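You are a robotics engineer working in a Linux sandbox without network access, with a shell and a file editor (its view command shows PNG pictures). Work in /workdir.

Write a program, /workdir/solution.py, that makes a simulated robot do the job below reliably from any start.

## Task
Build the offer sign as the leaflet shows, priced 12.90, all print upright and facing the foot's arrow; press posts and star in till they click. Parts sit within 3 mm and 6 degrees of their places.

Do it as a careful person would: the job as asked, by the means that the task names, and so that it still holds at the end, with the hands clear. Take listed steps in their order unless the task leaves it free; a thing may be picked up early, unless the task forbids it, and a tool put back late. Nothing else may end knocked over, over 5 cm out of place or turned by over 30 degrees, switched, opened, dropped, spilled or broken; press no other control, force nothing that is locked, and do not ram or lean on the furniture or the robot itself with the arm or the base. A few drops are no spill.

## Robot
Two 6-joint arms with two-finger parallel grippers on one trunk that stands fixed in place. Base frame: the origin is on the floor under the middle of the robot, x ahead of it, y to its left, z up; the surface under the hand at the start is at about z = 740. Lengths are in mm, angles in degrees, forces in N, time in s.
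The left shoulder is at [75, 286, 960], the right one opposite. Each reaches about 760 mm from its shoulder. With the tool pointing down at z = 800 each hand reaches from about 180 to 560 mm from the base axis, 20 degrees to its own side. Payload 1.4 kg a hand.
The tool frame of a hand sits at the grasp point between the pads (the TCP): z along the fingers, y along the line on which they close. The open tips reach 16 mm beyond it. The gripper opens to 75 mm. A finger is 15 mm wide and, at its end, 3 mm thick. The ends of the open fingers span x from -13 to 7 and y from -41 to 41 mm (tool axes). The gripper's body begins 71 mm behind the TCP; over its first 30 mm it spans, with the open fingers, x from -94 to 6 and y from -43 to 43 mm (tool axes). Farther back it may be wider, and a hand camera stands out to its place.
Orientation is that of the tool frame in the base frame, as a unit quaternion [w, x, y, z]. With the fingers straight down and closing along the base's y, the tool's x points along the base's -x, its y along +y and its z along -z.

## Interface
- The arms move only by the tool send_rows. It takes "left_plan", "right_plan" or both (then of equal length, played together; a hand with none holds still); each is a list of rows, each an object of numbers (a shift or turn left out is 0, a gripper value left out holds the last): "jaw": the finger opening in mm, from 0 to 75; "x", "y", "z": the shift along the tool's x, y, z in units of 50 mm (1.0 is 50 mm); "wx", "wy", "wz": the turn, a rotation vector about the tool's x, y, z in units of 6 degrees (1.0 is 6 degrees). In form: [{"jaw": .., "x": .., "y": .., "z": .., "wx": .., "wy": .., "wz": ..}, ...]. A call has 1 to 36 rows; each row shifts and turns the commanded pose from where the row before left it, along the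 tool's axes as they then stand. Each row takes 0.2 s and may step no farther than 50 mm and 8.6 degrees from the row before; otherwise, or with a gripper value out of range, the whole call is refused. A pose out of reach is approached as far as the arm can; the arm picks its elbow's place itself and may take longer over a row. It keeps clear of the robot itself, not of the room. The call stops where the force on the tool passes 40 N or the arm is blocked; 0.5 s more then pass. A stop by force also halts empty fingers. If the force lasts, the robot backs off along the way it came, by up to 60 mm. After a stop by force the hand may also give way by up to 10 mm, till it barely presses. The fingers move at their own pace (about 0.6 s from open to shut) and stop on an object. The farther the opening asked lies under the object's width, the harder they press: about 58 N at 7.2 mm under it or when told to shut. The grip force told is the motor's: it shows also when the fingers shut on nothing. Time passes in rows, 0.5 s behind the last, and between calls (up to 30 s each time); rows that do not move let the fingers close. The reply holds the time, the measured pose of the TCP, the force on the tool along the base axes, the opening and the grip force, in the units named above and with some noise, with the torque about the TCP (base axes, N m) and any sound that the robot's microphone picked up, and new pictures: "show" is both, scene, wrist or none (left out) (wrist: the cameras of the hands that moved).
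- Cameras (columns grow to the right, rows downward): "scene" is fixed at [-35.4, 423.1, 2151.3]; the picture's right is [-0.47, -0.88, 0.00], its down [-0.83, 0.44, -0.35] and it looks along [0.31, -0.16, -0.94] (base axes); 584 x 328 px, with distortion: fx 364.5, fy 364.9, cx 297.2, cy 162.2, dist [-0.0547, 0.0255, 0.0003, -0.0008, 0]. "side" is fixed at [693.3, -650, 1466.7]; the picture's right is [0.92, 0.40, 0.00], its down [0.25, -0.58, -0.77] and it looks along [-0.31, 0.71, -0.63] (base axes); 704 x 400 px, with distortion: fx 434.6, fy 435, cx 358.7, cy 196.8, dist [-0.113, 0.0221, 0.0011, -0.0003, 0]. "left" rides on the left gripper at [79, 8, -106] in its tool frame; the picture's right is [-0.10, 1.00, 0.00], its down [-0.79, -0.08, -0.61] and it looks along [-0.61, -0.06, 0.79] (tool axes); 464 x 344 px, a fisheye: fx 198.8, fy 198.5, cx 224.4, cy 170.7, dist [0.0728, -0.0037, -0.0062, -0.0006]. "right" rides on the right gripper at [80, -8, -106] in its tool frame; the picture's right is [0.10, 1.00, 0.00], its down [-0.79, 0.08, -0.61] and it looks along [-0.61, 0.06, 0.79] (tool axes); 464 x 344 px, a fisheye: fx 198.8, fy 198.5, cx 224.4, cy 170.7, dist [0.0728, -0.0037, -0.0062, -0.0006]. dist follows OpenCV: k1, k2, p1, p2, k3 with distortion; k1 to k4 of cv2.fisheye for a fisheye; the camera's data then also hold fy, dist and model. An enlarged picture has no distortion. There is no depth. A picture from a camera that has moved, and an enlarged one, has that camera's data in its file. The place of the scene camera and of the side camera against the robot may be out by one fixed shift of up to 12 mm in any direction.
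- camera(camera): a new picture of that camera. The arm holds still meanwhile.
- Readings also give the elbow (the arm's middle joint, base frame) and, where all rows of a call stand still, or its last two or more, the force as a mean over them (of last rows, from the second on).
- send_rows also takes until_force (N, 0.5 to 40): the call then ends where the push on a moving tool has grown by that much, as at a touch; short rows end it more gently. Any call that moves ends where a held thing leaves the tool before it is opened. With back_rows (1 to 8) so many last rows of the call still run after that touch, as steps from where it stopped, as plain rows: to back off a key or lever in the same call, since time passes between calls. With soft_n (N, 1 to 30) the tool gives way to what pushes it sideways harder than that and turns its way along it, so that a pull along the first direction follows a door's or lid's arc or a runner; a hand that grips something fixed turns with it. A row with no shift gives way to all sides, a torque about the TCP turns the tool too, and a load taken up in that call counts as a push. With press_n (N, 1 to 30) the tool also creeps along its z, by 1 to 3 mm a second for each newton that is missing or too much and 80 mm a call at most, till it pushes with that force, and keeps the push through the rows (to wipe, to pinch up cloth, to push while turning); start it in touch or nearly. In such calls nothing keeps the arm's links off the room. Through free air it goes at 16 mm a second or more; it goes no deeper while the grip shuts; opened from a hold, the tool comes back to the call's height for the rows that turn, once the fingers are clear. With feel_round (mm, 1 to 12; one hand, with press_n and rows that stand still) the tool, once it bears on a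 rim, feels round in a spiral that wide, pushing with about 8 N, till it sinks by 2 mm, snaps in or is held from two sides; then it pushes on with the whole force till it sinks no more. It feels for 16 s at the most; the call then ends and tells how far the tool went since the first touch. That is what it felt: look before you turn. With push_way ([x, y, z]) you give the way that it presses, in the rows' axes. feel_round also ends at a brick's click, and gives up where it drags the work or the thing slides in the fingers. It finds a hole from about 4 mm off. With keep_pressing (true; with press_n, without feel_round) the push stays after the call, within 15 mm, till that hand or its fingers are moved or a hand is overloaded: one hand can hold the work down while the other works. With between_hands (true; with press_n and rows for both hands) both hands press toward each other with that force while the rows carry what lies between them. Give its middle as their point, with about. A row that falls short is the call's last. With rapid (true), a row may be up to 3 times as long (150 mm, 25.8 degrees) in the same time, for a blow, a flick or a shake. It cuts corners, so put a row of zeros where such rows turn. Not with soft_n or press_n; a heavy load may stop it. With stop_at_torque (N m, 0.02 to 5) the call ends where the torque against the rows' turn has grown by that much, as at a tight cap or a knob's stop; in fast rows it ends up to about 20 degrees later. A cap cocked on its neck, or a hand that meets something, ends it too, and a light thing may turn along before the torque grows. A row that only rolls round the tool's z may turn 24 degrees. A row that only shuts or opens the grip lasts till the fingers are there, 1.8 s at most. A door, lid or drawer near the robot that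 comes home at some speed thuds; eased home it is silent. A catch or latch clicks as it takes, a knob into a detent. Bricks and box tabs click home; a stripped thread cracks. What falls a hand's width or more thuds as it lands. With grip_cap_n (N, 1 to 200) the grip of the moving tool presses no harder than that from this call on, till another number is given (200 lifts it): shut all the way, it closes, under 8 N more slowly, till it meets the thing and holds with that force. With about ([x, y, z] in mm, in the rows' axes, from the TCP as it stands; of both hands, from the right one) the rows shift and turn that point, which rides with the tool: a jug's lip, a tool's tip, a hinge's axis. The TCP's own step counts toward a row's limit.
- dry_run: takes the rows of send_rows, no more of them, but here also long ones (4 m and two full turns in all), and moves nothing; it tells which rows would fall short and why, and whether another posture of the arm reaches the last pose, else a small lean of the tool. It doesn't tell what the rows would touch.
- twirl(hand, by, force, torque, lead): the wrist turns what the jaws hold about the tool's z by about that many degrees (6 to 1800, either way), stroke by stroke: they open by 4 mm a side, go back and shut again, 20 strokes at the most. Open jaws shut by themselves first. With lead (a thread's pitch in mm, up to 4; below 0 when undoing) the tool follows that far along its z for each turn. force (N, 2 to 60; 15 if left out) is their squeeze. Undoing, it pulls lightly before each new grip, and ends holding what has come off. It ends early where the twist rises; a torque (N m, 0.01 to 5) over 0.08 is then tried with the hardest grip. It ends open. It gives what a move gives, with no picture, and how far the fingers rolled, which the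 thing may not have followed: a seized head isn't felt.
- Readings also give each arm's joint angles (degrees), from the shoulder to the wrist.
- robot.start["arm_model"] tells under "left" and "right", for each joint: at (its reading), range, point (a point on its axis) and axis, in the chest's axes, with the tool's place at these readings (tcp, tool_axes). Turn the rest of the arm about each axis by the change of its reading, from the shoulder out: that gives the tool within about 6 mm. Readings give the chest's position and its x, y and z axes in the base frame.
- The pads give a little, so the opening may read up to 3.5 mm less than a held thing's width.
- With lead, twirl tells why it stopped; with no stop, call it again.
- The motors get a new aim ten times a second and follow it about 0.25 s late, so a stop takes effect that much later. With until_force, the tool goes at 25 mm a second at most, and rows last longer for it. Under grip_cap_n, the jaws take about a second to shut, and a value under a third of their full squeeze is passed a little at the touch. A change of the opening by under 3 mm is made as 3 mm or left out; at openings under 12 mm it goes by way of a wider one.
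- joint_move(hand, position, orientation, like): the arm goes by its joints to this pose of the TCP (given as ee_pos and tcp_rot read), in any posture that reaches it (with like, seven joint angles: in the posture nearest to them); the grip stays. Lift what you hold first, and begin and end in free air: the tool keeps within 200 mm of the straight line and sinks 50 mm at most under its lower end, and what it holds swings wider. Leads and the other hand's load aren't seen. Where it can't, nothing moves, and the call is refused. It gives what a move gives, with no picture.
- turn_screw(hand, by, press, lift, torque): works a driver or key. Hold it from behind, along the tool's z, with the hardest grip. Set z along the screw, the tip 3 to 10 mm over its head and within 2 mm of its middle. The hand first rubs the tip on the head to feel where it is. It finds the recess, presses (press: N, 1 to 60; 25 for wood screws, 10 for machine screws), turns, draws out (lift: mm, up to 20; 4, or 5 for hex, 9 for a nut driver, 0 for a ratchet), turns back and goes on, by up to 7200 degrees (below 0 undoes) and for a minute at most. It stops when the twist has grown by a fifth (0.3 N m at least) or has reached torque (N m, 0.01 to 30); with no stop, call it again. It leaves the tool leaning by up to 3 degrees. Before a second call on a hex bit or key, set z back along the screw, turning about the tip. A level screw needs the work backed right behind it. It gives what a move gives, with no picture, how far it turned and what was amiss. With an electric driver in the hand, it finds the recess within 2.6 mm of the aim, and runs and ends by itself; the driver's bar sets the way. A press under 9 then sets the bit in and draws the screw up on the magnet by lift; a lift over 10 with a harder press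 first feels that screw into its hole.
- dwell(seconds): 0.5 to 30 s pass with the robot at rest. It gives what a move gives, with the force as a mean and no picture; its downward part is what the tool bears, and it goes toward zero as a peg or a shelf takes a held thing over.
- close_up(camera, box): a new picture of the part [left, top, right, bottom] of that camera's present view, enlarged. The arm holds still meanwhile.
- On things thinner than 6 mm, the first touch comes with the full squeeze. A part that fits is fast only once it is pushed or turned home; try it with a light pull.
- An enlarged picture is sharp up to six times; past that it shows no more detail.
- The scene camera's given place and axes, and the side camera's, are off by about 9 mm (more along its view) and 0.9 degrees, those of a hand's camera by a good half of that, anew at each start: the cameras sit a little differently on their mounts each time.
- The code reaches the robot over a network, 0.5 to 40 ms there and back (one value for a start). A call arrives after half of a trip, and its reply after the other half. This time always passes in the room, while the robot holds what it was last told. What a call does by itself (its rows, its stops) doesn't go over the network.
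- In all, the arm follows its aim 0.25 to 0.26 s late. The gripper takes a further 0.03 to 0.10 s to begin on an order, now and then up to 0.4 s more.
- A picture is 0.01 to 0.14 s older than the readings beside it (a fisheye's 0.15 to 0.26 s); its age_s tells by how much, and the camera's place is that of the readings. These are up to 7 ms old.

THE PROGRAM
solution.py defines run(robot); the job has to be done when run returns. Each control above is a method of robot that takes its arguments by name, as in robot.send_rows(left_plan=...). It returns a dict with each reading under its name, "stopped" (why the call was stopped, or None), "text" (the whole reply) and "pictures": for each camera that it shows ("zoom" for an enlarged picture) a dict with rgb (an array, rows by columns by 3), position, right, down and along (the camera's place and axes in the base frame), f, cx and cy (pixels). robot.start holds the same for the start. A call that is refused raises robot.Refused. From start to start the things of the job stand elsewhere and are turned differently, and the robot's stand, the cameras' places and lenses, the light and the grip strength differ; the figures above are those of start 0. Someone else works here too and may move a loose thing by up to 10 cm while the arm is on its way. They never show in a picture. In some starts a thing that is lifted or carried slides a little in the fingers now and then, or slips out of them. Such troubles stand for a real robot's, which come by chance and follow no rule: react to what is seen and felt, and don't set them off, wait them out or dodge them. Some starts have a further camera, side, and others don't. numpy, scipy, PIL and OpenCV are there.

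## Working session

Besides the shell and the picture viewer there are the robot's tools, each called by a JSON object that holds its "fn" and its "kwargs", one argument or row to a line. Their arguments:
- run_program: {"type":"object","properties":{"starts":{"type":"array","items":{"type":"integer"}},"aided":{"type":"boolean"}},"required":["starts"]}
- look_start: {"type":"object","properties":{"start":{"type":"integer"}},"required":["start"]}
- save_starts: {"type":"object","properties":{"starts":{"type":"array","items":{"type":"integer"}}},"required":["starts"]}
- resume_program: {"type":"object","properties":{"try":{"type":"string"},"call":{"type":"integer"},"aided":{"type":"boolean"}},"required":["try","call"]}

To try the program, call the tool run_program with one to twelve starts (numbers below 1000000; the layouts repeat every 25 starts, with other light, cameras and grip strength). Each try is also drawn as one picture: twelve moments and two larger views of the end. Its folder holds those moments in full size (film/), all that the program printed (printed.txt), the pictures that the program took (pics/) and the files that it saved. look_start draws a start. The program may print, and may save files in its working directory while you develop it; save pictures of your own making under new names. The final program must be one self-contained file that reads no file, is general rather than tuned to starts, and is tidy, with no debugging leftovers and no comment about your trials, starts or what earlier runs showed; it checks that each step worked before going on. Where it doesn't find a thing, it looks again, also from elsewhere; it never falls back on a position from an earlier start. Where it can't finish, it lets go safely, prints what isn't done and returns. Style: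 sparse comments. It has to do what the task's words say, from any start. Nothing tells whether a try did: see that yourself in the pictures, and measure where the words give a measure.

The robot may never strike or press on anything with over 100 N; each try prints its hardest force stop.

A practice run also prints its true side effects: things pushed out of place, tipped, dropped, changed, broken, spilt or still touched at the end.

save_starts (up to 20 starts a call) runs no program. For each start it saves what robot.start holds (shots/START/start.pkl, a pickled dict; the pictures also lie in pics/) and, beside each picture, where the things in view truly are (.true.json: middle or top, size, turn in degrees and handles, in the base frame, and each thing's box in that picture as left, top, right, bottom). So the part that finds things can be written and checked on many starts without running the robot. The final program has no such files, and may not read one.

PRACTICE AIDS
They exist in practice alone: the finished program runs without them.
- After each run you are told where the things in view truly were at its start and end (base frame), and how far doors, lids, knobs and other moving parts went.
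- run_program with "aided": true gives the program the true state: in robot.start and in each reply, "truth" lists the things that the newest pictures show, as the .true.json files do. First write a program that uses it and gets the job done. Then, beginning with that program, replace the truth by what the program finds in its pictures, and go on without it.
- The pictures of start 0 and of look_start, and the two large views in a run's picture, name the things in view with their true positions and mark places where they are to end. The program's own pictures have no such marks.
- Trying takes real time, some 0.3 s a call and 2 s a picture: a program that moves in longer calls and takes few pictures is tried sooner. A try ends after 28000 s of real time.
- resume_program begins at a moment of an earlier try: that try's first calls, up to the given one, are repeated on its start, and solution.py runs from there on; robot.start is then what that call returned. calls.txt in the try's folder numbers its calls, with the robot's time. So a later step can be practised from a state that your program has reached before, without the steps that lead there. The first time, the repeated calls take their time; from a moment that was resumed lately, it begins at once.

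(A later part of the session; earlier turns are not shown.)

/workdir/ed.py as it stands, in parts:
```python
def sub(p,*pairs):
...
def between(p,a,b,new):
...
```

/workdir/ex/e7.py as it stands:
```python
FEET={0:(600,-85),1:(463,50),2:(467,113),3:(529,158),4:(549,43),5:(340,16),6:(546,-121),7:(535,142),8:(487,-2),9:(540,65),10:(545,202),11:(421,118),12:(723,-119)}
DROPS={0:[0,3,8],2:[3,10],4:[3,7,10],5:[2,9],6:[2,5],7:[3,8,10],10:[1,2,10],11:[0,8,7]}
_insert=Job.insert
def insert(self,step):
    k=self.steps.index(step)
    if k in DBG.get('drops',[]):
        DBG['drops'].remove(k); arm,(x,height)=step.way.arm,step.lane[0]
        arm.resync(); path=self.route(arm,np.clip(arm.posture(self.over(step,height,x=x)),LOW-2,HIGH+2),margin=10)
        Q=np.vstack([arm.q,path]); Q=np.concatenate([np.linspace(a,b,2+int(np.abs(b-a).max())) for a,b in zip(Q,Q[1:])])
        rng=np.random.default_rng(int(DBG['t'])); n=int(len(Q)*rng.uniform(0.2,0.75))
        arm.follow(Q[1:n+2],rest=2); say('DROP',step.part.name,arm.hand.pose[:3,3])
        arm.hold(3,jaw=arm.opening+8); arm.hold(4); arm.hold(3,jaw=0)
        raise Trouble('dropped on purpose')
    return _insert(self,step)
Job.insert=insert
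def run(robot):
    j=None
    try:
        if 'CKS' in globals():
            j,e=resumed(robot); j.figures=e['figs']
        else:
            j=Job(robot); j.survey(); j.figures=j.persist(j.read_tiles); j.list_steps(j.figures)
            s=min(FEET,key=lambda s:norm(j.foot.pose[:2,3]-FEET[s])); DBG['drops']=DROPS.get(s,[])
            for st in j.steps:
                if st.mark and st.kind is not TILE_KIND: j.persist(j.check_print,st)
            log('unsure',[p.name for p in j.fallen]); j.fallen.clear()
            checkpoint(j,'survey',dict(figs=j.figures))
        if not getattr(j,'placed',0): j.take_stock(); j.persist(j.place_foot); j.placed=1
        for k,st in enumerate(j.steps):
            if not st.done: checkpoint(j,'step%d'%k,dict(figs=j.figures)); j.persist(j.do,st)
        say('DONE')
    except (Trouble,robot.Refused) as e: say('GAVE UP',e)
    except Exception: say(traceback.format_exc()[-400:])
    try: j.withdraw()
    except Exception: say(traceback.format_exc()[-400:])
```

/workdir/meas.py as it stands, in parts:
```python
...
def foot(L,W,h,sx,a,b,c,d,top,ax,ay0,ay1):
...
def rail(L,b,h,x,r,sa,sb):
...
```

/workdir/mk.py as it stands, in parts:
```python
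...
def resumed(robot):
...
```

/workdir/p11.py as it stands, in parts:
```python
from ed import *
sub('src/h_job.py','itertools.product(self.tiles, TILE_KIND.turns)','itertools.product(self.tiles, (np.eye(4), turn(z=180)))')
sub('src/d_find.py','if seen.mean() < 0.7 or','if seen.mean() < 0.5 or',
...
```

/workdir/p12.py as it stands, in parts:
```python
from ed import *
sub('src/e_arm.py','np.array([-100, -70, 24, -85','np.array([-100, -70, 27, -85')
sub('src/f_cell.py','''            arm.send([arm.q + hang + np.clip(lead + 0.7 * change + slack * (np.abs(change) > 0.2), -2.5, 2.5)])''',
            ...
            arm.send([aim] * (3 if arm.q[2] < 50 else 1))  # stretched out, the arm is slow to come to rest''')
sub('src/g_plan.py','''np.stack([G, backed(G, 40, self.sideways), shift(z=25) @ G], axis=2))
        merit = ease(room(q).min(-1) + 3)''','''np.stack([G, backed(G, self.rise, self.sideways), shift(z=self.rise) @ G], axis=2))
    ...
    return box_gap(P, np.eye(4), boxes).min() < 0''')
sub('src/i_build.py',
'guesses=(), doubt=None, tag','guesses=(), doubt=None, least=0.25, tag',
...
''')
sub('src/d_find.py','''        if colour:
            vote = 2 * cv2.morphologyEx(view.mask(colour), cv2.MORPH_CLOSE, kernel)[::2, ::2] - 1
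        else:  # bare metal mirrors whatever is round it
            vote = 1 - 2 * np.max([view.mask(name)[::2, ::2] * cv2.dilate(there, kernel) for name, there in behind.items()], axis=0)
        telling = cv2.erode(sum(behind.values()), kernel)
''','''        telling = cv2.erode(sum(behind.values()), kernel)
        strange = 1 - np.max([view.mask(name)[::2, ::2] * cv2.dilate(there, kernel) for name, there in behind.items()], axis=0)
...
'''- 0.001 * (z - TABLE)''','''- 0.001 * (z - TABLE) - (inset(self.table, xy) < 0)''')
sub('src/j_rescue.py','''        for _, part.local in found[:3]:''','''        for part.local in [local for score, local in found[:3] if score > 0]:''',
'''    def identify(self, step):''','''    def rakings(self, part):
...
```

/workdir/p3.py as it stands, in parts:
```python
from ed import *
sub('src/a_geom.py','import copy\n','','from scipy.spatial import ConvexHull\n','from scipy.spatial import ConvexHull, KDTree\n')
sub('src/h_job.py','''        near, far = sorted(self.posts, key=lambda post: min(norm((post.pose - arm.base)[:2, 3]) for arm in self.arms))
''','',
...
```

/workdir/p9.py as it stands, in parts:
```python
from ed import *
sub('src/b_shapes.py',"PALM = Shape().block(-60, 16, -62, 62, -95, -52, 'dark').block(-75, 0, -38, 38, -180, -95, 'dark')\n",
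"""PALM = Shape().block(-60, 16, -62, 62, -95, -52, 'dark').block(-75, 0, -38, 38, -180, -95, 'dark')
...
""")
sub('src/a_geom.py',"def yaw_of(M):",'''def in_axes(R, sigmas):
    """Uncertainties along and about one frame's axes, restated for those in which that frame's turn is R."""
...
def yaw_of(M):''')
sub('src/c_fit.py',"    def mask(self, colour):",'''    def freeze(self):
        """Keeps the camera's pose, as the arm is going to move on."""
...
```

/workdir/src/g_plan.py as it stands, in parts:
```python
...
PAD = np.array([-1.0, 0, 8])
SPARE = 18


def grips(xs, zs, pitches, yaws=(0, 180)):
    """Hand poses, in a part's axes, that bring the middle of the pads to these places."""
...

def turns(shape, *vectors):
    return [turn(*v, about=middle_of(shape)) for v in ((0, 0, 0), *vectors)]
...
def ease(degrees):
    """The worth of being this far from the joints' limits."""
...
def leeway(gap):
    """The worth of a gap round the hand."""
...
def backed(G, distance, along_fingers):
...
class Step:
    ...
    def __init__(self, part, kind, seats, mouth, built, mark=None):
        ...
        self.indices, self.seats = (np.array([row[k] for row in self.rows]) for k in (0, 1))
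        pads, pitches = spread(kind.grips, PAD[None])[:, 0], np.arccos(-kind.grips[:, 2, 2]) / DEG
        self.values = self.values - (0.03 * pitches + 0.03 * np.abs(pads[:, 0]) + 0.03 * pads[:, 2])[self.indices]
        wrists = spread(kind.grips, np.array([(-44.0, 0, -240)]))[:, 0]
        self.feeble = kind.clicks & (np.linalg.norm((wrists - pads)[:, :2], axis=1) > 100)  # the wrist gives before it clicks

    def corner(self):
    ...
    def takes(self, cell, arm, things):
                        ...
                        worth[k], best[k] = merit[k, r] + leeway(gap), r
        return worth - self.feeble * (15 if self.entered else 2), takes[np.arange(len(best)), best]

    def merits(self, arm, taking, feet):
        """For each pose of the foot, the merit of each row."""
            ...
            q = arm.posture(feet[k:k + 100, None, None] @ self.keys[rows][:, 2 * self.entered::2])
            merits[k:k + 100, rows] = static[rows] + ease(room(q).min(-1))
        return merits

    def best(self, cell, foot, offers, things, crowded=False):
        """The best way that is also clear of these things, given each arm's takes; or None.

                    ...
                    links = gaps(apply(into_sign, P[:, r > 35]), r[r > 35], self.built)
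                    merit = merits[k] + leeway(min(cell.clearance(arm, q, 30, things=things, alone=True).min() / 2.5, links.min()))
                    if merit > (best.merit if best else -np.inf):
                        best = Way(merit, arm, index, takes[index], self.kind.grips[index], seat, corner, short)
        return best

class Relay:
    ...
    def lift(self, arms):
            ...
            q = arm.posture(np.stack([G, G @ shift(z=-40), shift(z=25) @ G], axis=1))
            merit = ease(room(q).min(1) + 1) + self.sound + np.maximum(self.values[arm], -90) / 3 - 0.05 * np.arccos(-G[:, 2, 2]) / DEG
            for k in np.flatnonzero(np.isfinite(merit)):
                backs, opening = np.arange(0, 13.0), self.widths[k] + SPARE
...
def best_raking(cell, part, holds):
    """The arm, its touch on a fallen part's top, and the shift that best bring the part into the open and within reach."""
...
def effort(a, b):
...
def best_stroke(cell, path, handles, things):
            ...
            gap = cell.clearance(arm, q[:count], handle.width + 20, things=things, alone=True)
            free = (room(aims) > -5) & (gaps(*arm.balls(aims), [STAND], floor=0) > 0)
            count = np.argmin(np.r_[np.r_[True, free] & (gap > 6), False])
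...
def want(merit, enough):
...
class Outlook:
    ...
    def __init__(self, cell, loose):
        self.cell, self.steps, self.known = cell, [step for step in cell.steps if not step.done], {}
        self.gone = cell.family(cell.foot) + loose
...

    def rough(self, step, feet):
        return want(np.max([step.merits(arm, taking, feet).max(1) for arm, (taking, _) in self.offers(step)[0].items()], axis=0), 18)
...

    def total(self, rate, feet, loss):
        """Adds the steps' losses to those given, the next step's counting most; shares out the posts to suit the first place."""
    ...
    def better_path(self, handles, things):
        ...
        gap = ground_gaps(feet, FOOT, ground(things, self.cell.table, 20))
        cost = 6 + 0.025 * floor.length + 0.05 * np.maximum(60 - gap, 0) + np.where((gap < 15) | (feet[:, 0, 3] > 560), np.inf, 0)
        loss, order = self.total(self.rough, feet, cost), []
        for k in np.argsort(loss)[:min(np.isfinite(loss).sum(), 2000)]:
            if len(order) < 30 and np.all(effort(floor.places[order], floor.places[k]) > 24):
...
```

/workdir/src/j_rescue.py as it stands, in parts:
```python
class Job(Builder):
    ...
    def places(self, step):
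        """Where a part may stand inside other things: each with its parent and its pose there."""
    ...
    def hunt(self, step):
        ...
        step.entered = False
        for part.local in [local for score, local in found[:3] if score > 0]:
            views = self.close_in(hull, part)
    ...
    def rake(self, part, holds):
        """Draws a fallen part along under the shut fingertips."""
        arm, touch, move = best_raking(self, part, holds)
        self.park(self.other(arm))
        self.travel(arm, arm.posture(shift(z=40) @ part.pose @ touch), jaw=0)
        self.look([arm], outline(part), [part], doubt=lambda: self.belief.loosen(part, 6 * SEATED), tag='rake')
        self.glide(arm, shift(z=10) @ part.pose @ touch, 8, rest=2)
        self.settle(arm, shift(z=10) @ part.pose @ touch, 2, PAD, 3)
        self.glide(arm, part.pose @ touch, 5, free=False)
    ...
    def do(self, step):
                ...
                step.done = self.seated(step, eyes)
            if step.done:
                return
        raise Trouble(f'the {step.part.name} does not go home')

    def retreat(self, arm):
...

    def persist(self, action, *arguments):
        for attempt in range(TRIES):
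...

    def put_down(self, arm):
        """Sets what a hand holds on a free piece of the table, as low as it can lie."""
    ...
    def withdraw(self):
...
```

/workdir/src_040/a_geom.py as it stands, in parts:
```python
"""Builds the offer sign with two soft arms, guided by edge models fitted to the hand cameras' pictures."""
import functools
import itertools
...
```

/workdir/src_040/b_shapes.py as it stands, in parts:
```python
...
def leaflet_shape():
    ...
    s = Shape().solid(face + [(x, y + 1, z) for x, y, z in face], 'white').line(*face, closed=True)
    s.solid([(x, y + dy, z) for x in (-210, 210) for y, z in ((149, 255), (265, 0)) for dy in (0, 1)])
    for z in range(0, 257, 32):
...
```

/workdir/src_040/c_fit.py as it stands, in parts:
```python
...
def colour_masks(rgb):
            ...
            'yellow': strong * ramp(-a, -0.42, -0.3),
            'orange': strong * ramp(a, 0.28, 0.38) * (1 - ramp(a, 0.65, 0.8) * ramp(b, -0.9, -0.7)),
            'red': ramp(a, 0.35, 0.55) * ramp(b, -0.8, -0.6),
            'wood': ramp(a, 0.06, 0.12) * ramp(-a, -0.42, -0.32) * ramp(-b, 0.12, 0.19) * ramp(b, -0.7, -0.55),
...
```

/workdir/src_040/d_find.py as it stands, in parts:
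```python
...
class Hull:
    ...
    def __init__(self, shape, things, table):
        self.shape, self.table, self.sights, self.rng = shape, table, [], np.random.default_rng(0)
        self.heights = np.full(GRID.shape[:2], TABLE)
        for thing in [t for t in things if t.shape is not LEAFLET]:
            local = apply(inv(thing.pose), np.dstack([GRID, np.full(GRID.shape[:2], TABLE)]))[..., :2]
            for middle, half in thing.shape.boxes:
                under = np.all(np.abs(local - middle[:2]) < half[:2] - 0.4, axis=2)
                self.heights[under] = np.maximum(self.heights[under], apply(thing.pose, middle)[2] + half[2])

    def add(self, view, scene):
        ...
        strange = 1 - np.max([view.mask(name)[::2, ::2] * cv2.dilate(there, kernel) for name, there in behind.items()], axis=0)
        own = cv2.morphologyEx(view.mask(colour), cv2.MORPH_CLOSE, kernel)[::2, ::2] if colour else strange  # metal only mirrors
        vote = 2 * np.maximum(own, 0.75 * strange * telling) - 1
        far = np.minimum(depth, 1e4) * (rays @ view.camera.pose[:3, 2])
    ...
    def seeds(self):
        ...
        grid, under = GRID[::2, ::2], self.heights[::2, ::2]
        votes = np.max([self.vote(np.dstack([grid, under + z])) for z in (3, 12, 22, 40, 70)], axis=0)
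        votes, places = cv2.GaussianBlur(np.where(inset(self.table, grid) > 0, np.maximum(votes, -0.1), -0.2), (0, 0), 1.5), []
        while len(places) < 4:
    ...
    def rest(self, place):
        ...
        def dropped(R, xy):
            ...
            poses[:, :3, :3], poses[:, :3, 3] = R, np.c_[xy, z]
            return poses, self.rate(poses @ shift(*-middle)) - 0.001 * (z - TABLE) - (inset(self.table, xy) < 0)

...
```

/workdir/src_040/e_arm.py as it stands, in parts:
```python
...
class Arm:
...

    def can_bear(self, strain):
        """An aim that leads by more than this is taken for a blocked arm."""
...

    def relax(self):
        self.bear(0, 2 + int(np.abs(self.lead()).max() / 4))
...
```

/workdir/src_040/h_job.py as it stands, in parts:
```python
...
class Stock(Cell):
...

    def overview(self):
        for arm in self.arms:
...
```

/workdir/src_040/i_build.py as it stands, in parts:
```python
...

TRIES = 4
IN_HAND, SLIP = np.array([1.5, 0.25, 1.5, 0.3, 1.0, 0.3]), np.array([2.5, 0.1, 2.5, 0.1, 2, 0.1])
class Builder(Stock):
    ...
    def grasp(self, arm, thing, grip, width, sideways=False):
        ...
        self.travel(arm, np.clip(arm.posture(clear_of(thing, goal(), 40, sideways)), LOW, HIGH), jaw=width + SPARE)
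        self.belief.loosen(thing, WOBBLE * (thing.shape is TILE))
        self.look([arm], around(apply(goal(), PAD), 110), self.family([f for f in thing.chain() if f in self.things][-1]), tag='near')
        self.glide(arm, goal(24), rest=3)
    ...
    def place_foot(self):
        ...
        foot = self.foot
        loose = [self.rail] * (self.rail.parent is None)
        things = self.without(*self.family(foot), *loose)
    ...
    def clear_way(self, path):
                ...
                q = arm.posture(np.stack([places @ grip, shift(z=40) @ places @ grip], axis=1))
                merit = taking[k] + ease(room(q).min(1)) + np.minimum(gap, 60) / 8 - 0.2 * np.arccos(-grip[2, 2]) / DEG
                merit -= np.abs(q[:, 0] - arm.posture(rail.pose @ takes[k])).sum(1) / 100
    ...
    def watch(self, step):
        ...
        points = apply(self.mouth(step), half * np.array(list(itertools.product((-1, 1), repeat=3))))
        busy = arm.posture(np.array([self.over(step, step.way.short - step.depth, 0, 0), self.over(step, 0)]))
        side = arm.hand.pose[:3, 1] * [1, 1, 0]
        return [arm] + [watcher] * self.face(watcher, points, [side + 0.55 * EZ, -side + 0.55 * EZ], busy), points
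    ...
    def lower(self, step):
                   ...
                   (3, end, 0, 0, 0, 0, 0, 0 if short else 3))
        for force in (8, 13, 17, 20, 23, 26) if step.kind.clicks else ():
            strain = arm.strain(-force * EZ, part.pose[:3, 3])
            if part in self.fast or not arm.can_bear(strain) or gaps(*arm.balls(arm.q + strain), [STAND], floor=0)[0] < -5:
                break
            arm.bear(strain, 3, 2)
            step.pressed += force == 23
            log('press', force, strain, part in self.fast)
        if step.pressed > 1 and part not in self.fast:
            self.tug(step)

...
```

```bash
cd /workdir; python3 - <<'E'
from ed import *
sub('src/b_shapes.py',"    s.solid([(x, y + dy, z) for x in (-210, 210) for y, z in ((149, 255), (265, 0)) for dy in (0, 1)])",
"    s.solid([(x, y, z) for x in (-210, 210) for y, z in ((1, 0), (149, 255), (265, 0))])")
sub('src/c_fit.py',"""            'orange': strong * ramp(a, 0.28, 0.38) * (1 - ramp(a, 0.65, 0.8) * ramp(b, -0.9, -0.7)),
""","""            'orange': np.maximum(strong * ramp(a, 0.28, 0.38) * (1 - ramp(a, 0.65, 0.8) * ramp(b, -0.9, -0.7)),
                                 ramp(a, 0.45, 0.55) * ramp(-b, 0.25, 0.35) * ramp(-v, -0.7, -0.55)),
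""")
sub('src/d_find.py',"""        self.heights = np.full(GRID.shape[:2], TABLE)
        for thing in [t for t in things if t.shape is not LEAFLET]:
""","""        self.heights, self.barred = np.full(GRID.shape[:2], TABLE), inset(table, GRID) < 0
        for thing in things:
""","""                self.heights[under] = np.maximum(self.heights[under], apply(thing.pose, middle)[2] + half[2])
""","""                if thing.shape is LEAFLET:
                    self.barred |= under
                else:
                    self.heights[under] = np.maximum(self.heights[under], apply(thing.pose, middle)[2] + half[2])
""","""        own = cv2.morphologyEx(view.mask(colour), cv2.MORPH_CLOSE, kernel)[::2, ::2] if colour else strange  # metal only mirrors
""","""        if colour:
            own = cv2.morphologyEx(view.mask(colour), cv2.MORPH_CLOSE, kernel)[::2, ::2]
        else:  # metal only mirrors, and may mirror the table
            edges = cv2.morphologyEx(view.tone[::2, ::2], cv2.MORPH_GRADIENT, np.ones((2, 2))).max(2)
            own = np.maximum(strange, 0.7 * cv2.morphologyEx(ramp(edges, 5, 9), cv2.MORPH_CLOSE, kernel) * behind['table'])
""","""np.where(inset(self.table, grid) > 0, np.maximum(votes, -0.1), -0.2)""","""np.where(self.barred[::2, ::2], -0.3, np.maximum(votes, -0.1))""",
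"(inset(self.table, xy) < 0)","look_up(self.barred, xy)",
"for z in (3, 12, 22, 40, 70)]","for z in (3, 12, 22, 40, 70, 120, 170)]")
E
python3 mk.py src/dbg.py ex/e7.py; python3 t18.py '040_start10/ck_*hull01' '039_start1/ck_*hull01' '040_start0/ck_*hull01' '040_start0/ck_*hull02' '040_start4/ck_*hull03' '040_start6/ck_*hull03' '039_start2/ck_*hull05' '040_start7/ck_*hull05' '039_start2/ck_*hull01'
```

```text
040_start10/ck_*hull01 4s [('0.29', [607.0, -208.0, 834.0]), ('0.17', [691.0, -313.0, 753.0]), ('0.17', [689.0, -322.0, 754.0]), ('0.06', [319.0, 280.0, 753.0])]
039_start1/ck_*hull01 4s [('0.79', [604.0, -79.0, 755.0]), ('0.78', [604.0, -79.0, 755.0]), ('0.04', [775.0, -268.0, 752.0]), ('0.02', [778.0, -266.0, 759.0])]
040_start0/ck_*hull01 4s [('0.87', [459.0, -28.0, 754.0]), ('0.86', [459.0, -27.0, 754.0]), ('0.05', [203.0, -93.0, 837.0]), ('-0.16', [582.0, -408.0, 893.0])]
040_start0/ck_*hull02 5s [('-0.02', [579.0, -312.0, 759.0]), ('-0.03', [203.0, -81.0, 806.0]), ('-0.03', [190.0, -108.0, 752.0]), ('-0.04', [521.0, -466.0, 777.0])]
040_start4/ck_*hull03 4s [('0.04', [695.0, -352.0, 762.0]), ('-0.00', [765.0, 662.0, 743.0]), ('-0.15', [514.0, -167.0, 761.0]), ('-0.19', [426.0, -224.0, 795.0])]
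040_start6/ck_*hull03 3s [('0.06', [409.0, -439.0, 758.0]), ('0.05', [700.0, -451.0, 760.0]), ('0.00', [665.0, -494.0, 758.0]), ('-0.00', [967.0, 398.0, 743.0])]
039_start2/ck_*hull05 3s [('0.50', [512.0, 254.0, 745.0]), ('0.50', [511.0, 254.0, 745.0]), ('-0.11', [707.0, -265.0, 775.0]), ('-0.12', [707.0, -251.0, 775.0])]
040_start7/ck_*hull05 3s [('0.55', [556.0, 255.0, 751.0]), ('-0.06', [595.0, -54.0, 765.0]), ('-0.13', [608.0, -97.0, 769.0]), ('-0.22', [544.0, 510.0, 763.0])]
039_start2/ck_*hull01 3s [('0.72', [469.0, 166.0, 763.0]), ('0.71', [472.0, 165.0, 763.0]), ('0.71', [470.0, 165.0, 762.0]), ('-0.08', [713.0, -257.0, 770.0])]
```

```bash
cd /workdir; for s in 4 6; do grep -E -A2 "DROP tile" runs/040_start$s/log.txt | cut -c1-200; done; grep -h DROP runs/039_*/log.txt runs/040_*/log.txt | cut -c1-60 | tr '\n' ';'; ls runs/040_start4 | grep -v "^o_\|^ck_\|^h_"; cat runs/040_start4/printed.txt | head
```

```text
[679 1184s] DROP tile [415.4 -71.2 915.9]
[680 1186s]    ! send_rows None ['heard: thud']
[681 1187s]    ! send_rows None ['heard: thud']
[485 910s] DROP tile [368.  -55.  954.7]
[486 911s]    ! send_rows None ['heard: thud']
[487 912s]    ! send_rows None ['heard: thud']
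[253 478s] DROP post [ 509.6 -113.3  894.9];[518 957s] DROP tile [ 480.4 -133.6  894.6];[984 1669s] DROP top rail [ 379.2 -158.6  917.6];[281 545s] DROP name slat [407.6 172.4 947.4];[533 969s] DROP tile [492.2 -94.2 968.9];[840 1496s] DROP star [464.3 286.3 914.2];[281 524s] DROP name slat [489.8 132.3 943.6];[188 370s] DROP post [359.3 -60.4 960.4];[438 816s] DROP price cassette [350.7 299.7 868.3];[780 1368s] DROP header slat [498.  146.1 997.1];[187 370s] DROP post [ 584.5 -192.9  959.4];[392 724s] DROP price cassette [365.6 230.8 969.2];[817 1450s] DROP star [460.  325.9 892.6];[298 542s] DROP price cassette [384.4 306.5 869.5];[679 1184s] DROP tile [415.4 -71.2 915.9];[291 541s] DROP name slat [547.  249.9 868.7];[485 910s] DROP tile [368.  -55.  954.7];[250 468s] DROP price cassette [453.2 275.9 919.9];[606 1065s] DROP header slat [ 404.5  231.  1014.1];[782 1368s] DROP star [457.1 317.1 903.3];calls.txt
film
film.png
log.txt
pics
printed.txt
solution.py
[298 542s] DROP price cassette [384.4 306.5 869.5]
[679 1184s] DROP tile [415.4 -71.2 915.9]
[902 1658s] GAVE UP the tile has fallen and is not to be found
```

```bash
cd /workdir; python3 - <<'E'
from ed import *
between('src/e_arm.py',"    def can_bear(self, strain):","    def relax(self):",'''    def strength(self, q, point):
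        """The push down on a point beyond which the aim's lead is taken for a blocked arm."""
        strain = self.strain(-15 * EZ, point, q=q)
        here, there = forward(self.base, np.array([q, q + strain]))[-1][..., :3, 3]
        return 15 * np.minimum(12.4 / np.abs(strain).max(-1), 105 / np.linalg.norm(there - here, axis=-1))

    def stand_gap(self, aims):
        """The robot keeps even its aims clear of its stand."""
        return gaps(*self.balls(aims), [STAND], floor=0)

''')
sub('src/g_plan.py',"""        wrists = spread(kind.grips, np.array([(-44.0, 0, -240)]))[:, 0]
        self.feeble = kind.clicks & (np.linalg.norm((wrists - pads)[:, :2], axis=1) > 100)  # the wrist gives before it clicks
""","",
"return worth - self.feeble * (15 if self.entered else 2), takes","return worth, takes",
"""            merits[k:k + 100, rows] = static[rows] + ease(room(q).min(-1))
""","""            merits[k:k + 100, rows] = static[rows] + ease(room(q).min(-1))
            if self.kind.clicks:
                lack = np.maximum(CLICK_FORCE - arm.strength(q[:, :, -1], (feet[k:k + 100, None] @ self.seats[rows])[..., :3, 3]), 0)
                merits[k:k + 100, rows] -= lack ** 2 if self.entered else np.minimum(lack, 2)
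""",
"""                    merit = merits[k] + leeway(min(cell.clearance(arm, q, 30, things=things, alone=True).min() / 2.5, links.min()))
""","""                    merit = merits[k] + leeway(min(cell.clearance(arm, q, 30, things=things, alone=True).min() / 2.5, links.min()))
                    if self.entered and self.kind.clicks:
                        merit -= 20 * (arm.stand_gap(q + arm.strain(-20 * EZ, (foot @ seat)[:3, 3], q=q))[0] < -5)
""",
"SPARE = 18\n","SPARE = 18\nCLICK_FORCE = 23\n",
"(gaps(*arm.balls(aims), [STAND], floor=0) > 0)","(arm.stand_gap(aims) > 0)",
"np.arccos(-G[:, 2, 2]) / DEG\n            for k in np.flat","slant(G)\n            for k in np.flat",
"np.arccos(-kind.grips[:, 2, 2]) / DEG","slant(kind.grips)",
"def turns(shape, *vectors):",'''def slant(G):
    """How far the fingers point from straight down."""
    return np.arccos(np.clip(-G[..., 2, 2], -1, 1)) / DEG


def turns(shape, *vectors):''',
"""np.where((gap < 15) | (feet[:, 0, 3] > 560), np.inf, 0)
""","""np.where((gap < 15) | (feet[:, 0, 3] > 560), np.inf, 0)
        cost[effort(floor.places, floor.places[0]) < 15] = np.inf
""")
between('src/g_plan.py',"    def rough(self, step, feet):","    def total(self",'''    def stages(self, step):
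        """Putting a part in, and pressing it home, each with its offers."""
        offers, things, stays = self.offers(step)
        if not step.entered:
            yield step, offers, things, stays
        if step.entered or step.kind.clicks:
            later = copy.copy(step)
            later.entered = True
            yield later, {arm: (np.full(len(takes), 12.0), takes) for arm, (_, takes) in offers.items()}, things, False

    def rough(self, step, feet):
        return sum(want(np.max([stage.merits(arm, taking, feet).max(1) for arm, (taking, _) in offers.items()], axis=0), 18)
                   for stage, offers, *_ in self.stages(step))

    def exact(self, step, feet):
        ways = [[stage.best(self.cell, F, *rest) for F in feet] for stage, *rest in self.stages(step)]
        return want(np.array([[way.merit if way else -np.inf for way in row] for row in ways]), 23).sum(0)

''')
sub('src/i_build.py',"TRIES = 4","TRIES = 7",
"WOBBLE * (thing.shape is TILE))\n        self.look","WOBBLE * {TILE: 1, STAR: 3}.get(thing.shape, 0))\n        self.look",
"0.2 * np.arccos(-grip[2, 2]) / DEG","0.2 * slant(grip)",
"""        busy = arm.posture(np.array([self.over(step, step.way.short - step.depth, 0, 0), self.over(step, 0)]))
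""","""        last = self.over(step, step.way.short - step.depth, 0, 0)
        busy = arm.posture(np.array([last, backed(last, 60, step.sideways), self.over(step, 0)]))
""",
"""        for force in (8, 13, 17, 20, 23, 26) if step.kind.clicks else ():
            strain = arm.strain(-force * EZ, part.pose[:3, 3])
            if part in self.fast or not arm.can_bear(strain) or gaps(*arm.balls(arm.q + strain), [STAND], floor=0)[0] < -5:
                break
            arm.bear(strain, 3, 2)
            step.pressed += force == 23
            log('press', force, strain, part in self.fast)
""","""        for force in (8, 13, 17, 20, 23, 26) if step.kind.clicks else ():
            most = arm.strength(arm.q, part.pose[:3, 3])
            strain = arm.strain(-min(force, most) * EZ, part.pose[:3, 3])
            if part in self.fast or most < force - 2 or arm.stand_gap(arm.q + strain)[0] < -5:
                break
            arm.bear(strain, 3, 2)
            step.pressed += force == 23
            log('press', force, strain, part in self.fast, 'most %.0f' % most)
""")
sub('src/j_rescue.py',"""            if step.done:
                return
""","""            if step.done:
                return
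            step.values[step.indices == way.index] -= 4
""",
"""        arm, touch, move = best_raking(self, part, holds)
""","""        try:
            arm, touch, move = best_raking(self, part, holds)
        except Trouble:
            self.lose(part)
            raise
""","if score > 0]:","if score > -0.1]:")
sub('src/a_geom.py',"import functools","import copy\nimport functools")
E
head -24 src/a_geom.py; python3 mk.py src/dbg.py ex/e7.py; cat t2.py
```

```text
"""Builds the offer sign with two soft arms, guided by edge models fitted to the hand cameras' pictures."""
import copy
import functools
import itertools
import re
from typing import NamedTuple

import cv2
import numpy as np
from scipy.ndimage import maximum_filter1d
from scipy.sparse.csgraph import dijkstra
from scipy.spatial import ConvexHull, KDTree
from scipy.spatial.distance import cdist
from scipy.spatial.transform import Rotation


class Trouble(Exception):
    """A step did not work out."""


# ---------------------------------------------------------------- poses (mm, degrees)

DEG = np.pi / 180
EX, EY, EZ = np.eye(3)
from mock import *
for s in map(int,sys.argv[1:]):
    t0=time.time(); j=mock(s); t1=time.time(); things=j.without(j.foot,j.rail); O=Outlook(j,[j.rail]); H=handles(j,j.foot,[]); path=O.better_path(H,things); t2=time.time()
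    out=[]; F=j.foot.pose if path is None else path[-1]
    while path is not None:
        a,g,n=best_stroke(j,path,H,things); out.append((a.side[0],int(n))); path=path[n-2:] if n<len(path) else None
    L=O.total(O.exact,F[None],np.zeros(1))
    W=[st.best(j,F,*O.offers(st)) for st in j.steps]
    print(s,planar(j.foot.pose).round(),'->',planar(F).round(),'L%.0f'%L[0],out,'t %.0f %.0f'%(t1-t0,t2-t1),' | '.join(show(j,st,w) for st,w in zip(j.steps,W) if not w or w.merit<16 or st.sideways),flush=True)
```

```bash
cd /workdir; (python3 t2.py 0 1 2 3 4 5 6 > /tmp/a.txt 2>&1 &); python3 t2.py 7 8 9 10 11 12 > /tmp/b.txt 2>&1; sleep 20; cat /tmp/a.txt /tmp/b.txt | cut -c1-260
```

```text
0 [ 600.  -85. -161.] -> [ 348.   15. -160.] L12 [('r', 37), ('l', 4)] t 4 54 post r m24 x0 z120 y90 p45 r0 s0 | post r m22 x0 z95 y90 p58 r0 s0
1 [463.  50.  78.] -> [400.  32. 120.] L6 [('l', 15)] t 4 50 post r m21 x0 z120 y90 p82 r0 s0 | post r m22 x0 z95 y90 p58 r0 s0
2 [467. 113.  90.] -> [382.  50. 140.] L3 [('l', 20)] t 4 43 post r m22 x0 z120 y90 p45 r0 s0 | post r m22 x0 z120 y90 p45 r0 s0
3 [529. 158. -24.] -> [348.  85. 120.] L28 [('l', 45)] t 4 53 post r m22 x0 z95 y90 p58 r0 s0 | post r m18 x0 z172 y90 p58 r0 s0 | head l m15 x0 z32 y180 p10 r9 s0 | top  r m15 x0 z12 y-0 p-30 r0 s0
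4 [549.  43. 147.] -> [400.  50. 150.] L4 [('l', 20)] t 4 47 post r m22 x0 z95 y-0 p58 r0 s0 | post r m22 x0 z95 y90 p58 r0 s0
7 [535. 142.  51.] -> [382.  68. 160.] L3 [('l', 36)] t 4 44 post l m22 x0 z95 y-0 p58 r0 s0 | post r m22 x0 z120 y90 p45 r0 s0
8 [487.  -2. 169.] -> [382.  50. 140.] L2 [('l', 18)] t 4 49 post r m22 x0 z120 y90 p45 r0 s0 | post r m22 x0 z95 y90 p58 r0 s0
9 [540.  65.  58.] -> [382.  32. 150.] L4 [('r', 33)] t 4 51 post r m22 x0 z120 y90 p58 r0 s0 | post r m22 x0 z95 y90 p70 r0 s0
10 [545. 202.  86.] -> [418.  50.   0.] L8 [('l', 37)] t 4 45 post r m23 x0 z145 y90 p30 r0 s0 | post r m22 x0 z95 y90 p58 r0 s0
11 [421. 118.  89.] -> [382.  50. 130.] L3 [('l', 16)] t 4 46 post r m22 x0 z120 y90 p45 r0 s0 | post r m22 x0 z120 y90 p45 r0 s0
12 [ 723. -119.  173.] -> [382.  68. 160.] L3 [('r', 39), ('l', 14)] t 4 47 post r m23 x0 z145 y-0 p30 r0 s0 | post r m22 x0 z95 y-0 p58 r0 s0
```

```bash
cd /workdir; python3 - <<'E'
from ed import *
sub('src/i_build.py',"loose = [self.rail] * (self.rail.parent is None)","loose = [self.rail] * (self.rail.parent is None and self.rail not in self.fallen)")
between('src/j_rescue.py',"    def persist(self","    def put_down(",'''    def recover(self):
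        """Frees the hands of all but the part whose turn it is, and looks where everything is."""
        for arm in sorted(self.arms, key=lambda arm: bool(arm.held)):
            self.retreat(arm)
        for arm in self.arms:
            if arm.held and arm.held is not self.undone()[0].part:
                self.put_down(arm)
        self.take_stock()

    def persist(self, action, *arguments):
        for attempt in range(TRIES):
            try:
                if attempt:
                    self.recover()
                for step in self.undone():
                    if step.part not in self.things:
                        self.hunt(step)
                return action(*arguments)
            except (Trouble, ValueError, self.robot.Refused) as trouble:
                log('TROUBLE', trouble, '' if isinstance(trouble, Trouble) else traceback.format_exc())
                if attempt == TRIES - 1:
                    raise

''')
sub('src/h_job.py',"    def overview(self):",'''    def undone(self):
        return [step for step in self.steps if not step.done]

    def overview(self):''')
sub('src/g_plan.py',"cell, [step for step in cell.steps if not step.done], {}","cell, cell.undone(), {}")
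open('/workdir/src/k_run.py','w').write('''def run(robot):
    job = Job(robot)
    try:
        job.build()
        print('The sign is built.')
    except Exception as trouble:
        print('Had to stop:', trouble)
        print('Not done:', ', '.join(step.part.name for step in job.undone()) or 'the whole sign')
    job.withdraw()
''')
open('/workdir/ex/e8.py','w').write('''FEET={0:(600,-85),1:(463,50),2:(467,113),3:(529,158),4:(549,43),5:(340,16),6:(546,-121),7:(535,142),8:(487,-2),9:(540,65),10:(545,202),11:(421,118),12:(723,-119)}
DROPS={}
_insert,_do,_list,_build=Job.insert,Job.do,Job.list_steps,Job.build
def insert(self,step):
    k=self.steps.index(step)
    if k in DBG.get('drops',[]):
        DBG['drops'].remove(k); arm,(x,height)=step.way.arm,step.lane[0]
        arm.resync(); path=self.route(arm,np.clip(arm.posture(self.over(step,height,x=x)),LOW-2,HIGH+2),margin=10)
        Q=np.vstack([arm.q,path]); Q=np.concatenate([np.linspace(a,b,2+int(np.abs(b-a).max())) for a,b in zip(Q,Q[1:])])
        rng=np.random.default_rng(int(DBG['t'])); n=int(len(Q)*rng.uniform(0.2,0.9))
        arm.follow(Q[1:n+2],rest=2); say('DROP',step.part.name,arm.hand.pose[:3,3])
        arm.hold(3,jaw=arm.opening+8); arm.hold(4); arm.hold(3,jaw=0)
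        raise Trouble('dropped on purpose')
    return _insert(self,step)
def do(self,step):
    k=self.steps.index(step)
    if DBG.get('last')!=k: DBG['last']=k; checkpoint(self,'step%d'%k,dict(figs=self.figures))
    return _do(self,step)
def list_steps(self,figures):
    self.figures=figures; _list(self,figures)
    s=min(FEET,key=lambda s:norm(self.foot.pose[:2,3]-FEET[s])); DBG['drops']=list(DROPS.get(s,[])) if 'CKS' not in globals() else []
def build(self):
    try: _build(self)
    except Trouble: raise
    except Exception: say(traceback.format_exc()[-500:]); raise
Job.insert,Job.do,Job.list_steps,Job.build=insert,do,list_steps,build
_run=run
def run(robot):
    if 'CKS' not in globals(): return _run(robot)
    j,e=resumed(robot)
    try:
        for st in j.undone(): j.persist(j.do,st)
        say('DONE')
    except (Trouble,robot.Refused) as e: say('GAVE UP',e)
    except Exception: say(traceback.format_exc()[-400:])
    j.withdraw()
''')
E
python3 mk.py src/dbg.py ex/e8.py 040_start10:hull01
```

```text
['/workdir/runs/040_start10/ck_0230_hull01.b64']
```

{"fn": "resume_program", "kwargs": {
  "try": "040_start10",
  "call": 230,
  "aided": true
}}

```text
start 10: the program ran to its end; ended at 1426 s after 602 calls; force stops 0; side effects: none; picture: runs/041_start10/film.png
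truly, at the start (base frame, mm): sign foot middle [545.0, 202.0, 757.0], turned 86.0 degrees; name slat middle [387.0, 280.0, 769.0], turned -92.0 degrees; header slat middle [442.0, 278.0, 769.0], turned -92.0 degrees; price cassette middle [278.0, 302.0, 778.0], turned -89.0 degrees; figure nine tile middle [295.0, -160.0, 780.0], turned -78.0 degrees; figure one tile middle [324.0, -297.0, 780.0], turned -78.0 degrees; figure zero tile middle [357.0, -146.0, 780.0], turned -78.0 degrees; figure two tile middle [372.0, -215.0, 780.0], turned -78.0 degrees; top rail middle [496.0, -155.0, 749.0], turned 77.0 degrees; sign post middle [623.0, -336.0, 846.0], turned -102.0 degrees; sign post middle [640.0, -258.0, 846.0], turned -102.0 degrees; sale star middle [332.0, 282.0, 788.0], turned -92.0 degrees; figure five tile middle [309.0, -228.0, 780.0], turned -78.0 degrees; tile block middle [341.0, -222.0, 751.0], turned -78.0 degrees; slat block middle [387.0, 280.0, 750.0], turned -92.0 degrees; figure seven tile middle [387.0, -283.0, 780.0], turned -78.0 degrees
truly, at the end (base frame, mm): sign foot middle [416.0, 59.0, 757.0], turned 2.0 degrees; name slat middle [415.0, 59.0, 795.0], turned 2.0 degrees; header slat middle [415.0, 59.0, 913.0], turned 2.0 degrees; price cassette middle [415.0, 60.0, 854.0], turned 2.0 degrees; figure nine tile middle [439.0, 60.0, 856.0], turned 2.0 degrees; figure one tile middle [348.0, 57.0, 856.0], turned 3.0 degrees; figure zero tile middle [481.0, 62.0, 856.0], turned 3.0 degrees; figure two tile middle [391.0, 58.0, 856.0], turned 3.0 degrees; top rail middle [415.0, 60.0, 945.0], turned 3.0 degrees; sign post middle [310.0, 55.0, 851.0], turned 2.0 degrees; sign post middle [521.0, 64.0, 851.0], turned 2.0 degrees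; sale star middle [415.0, 60.0, 983.0], turned 3.0 degrees
[824 1405s] DONE
```

```bash
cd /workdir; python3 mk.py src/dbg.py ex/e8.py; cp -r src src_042
```

```text
(no output)
```

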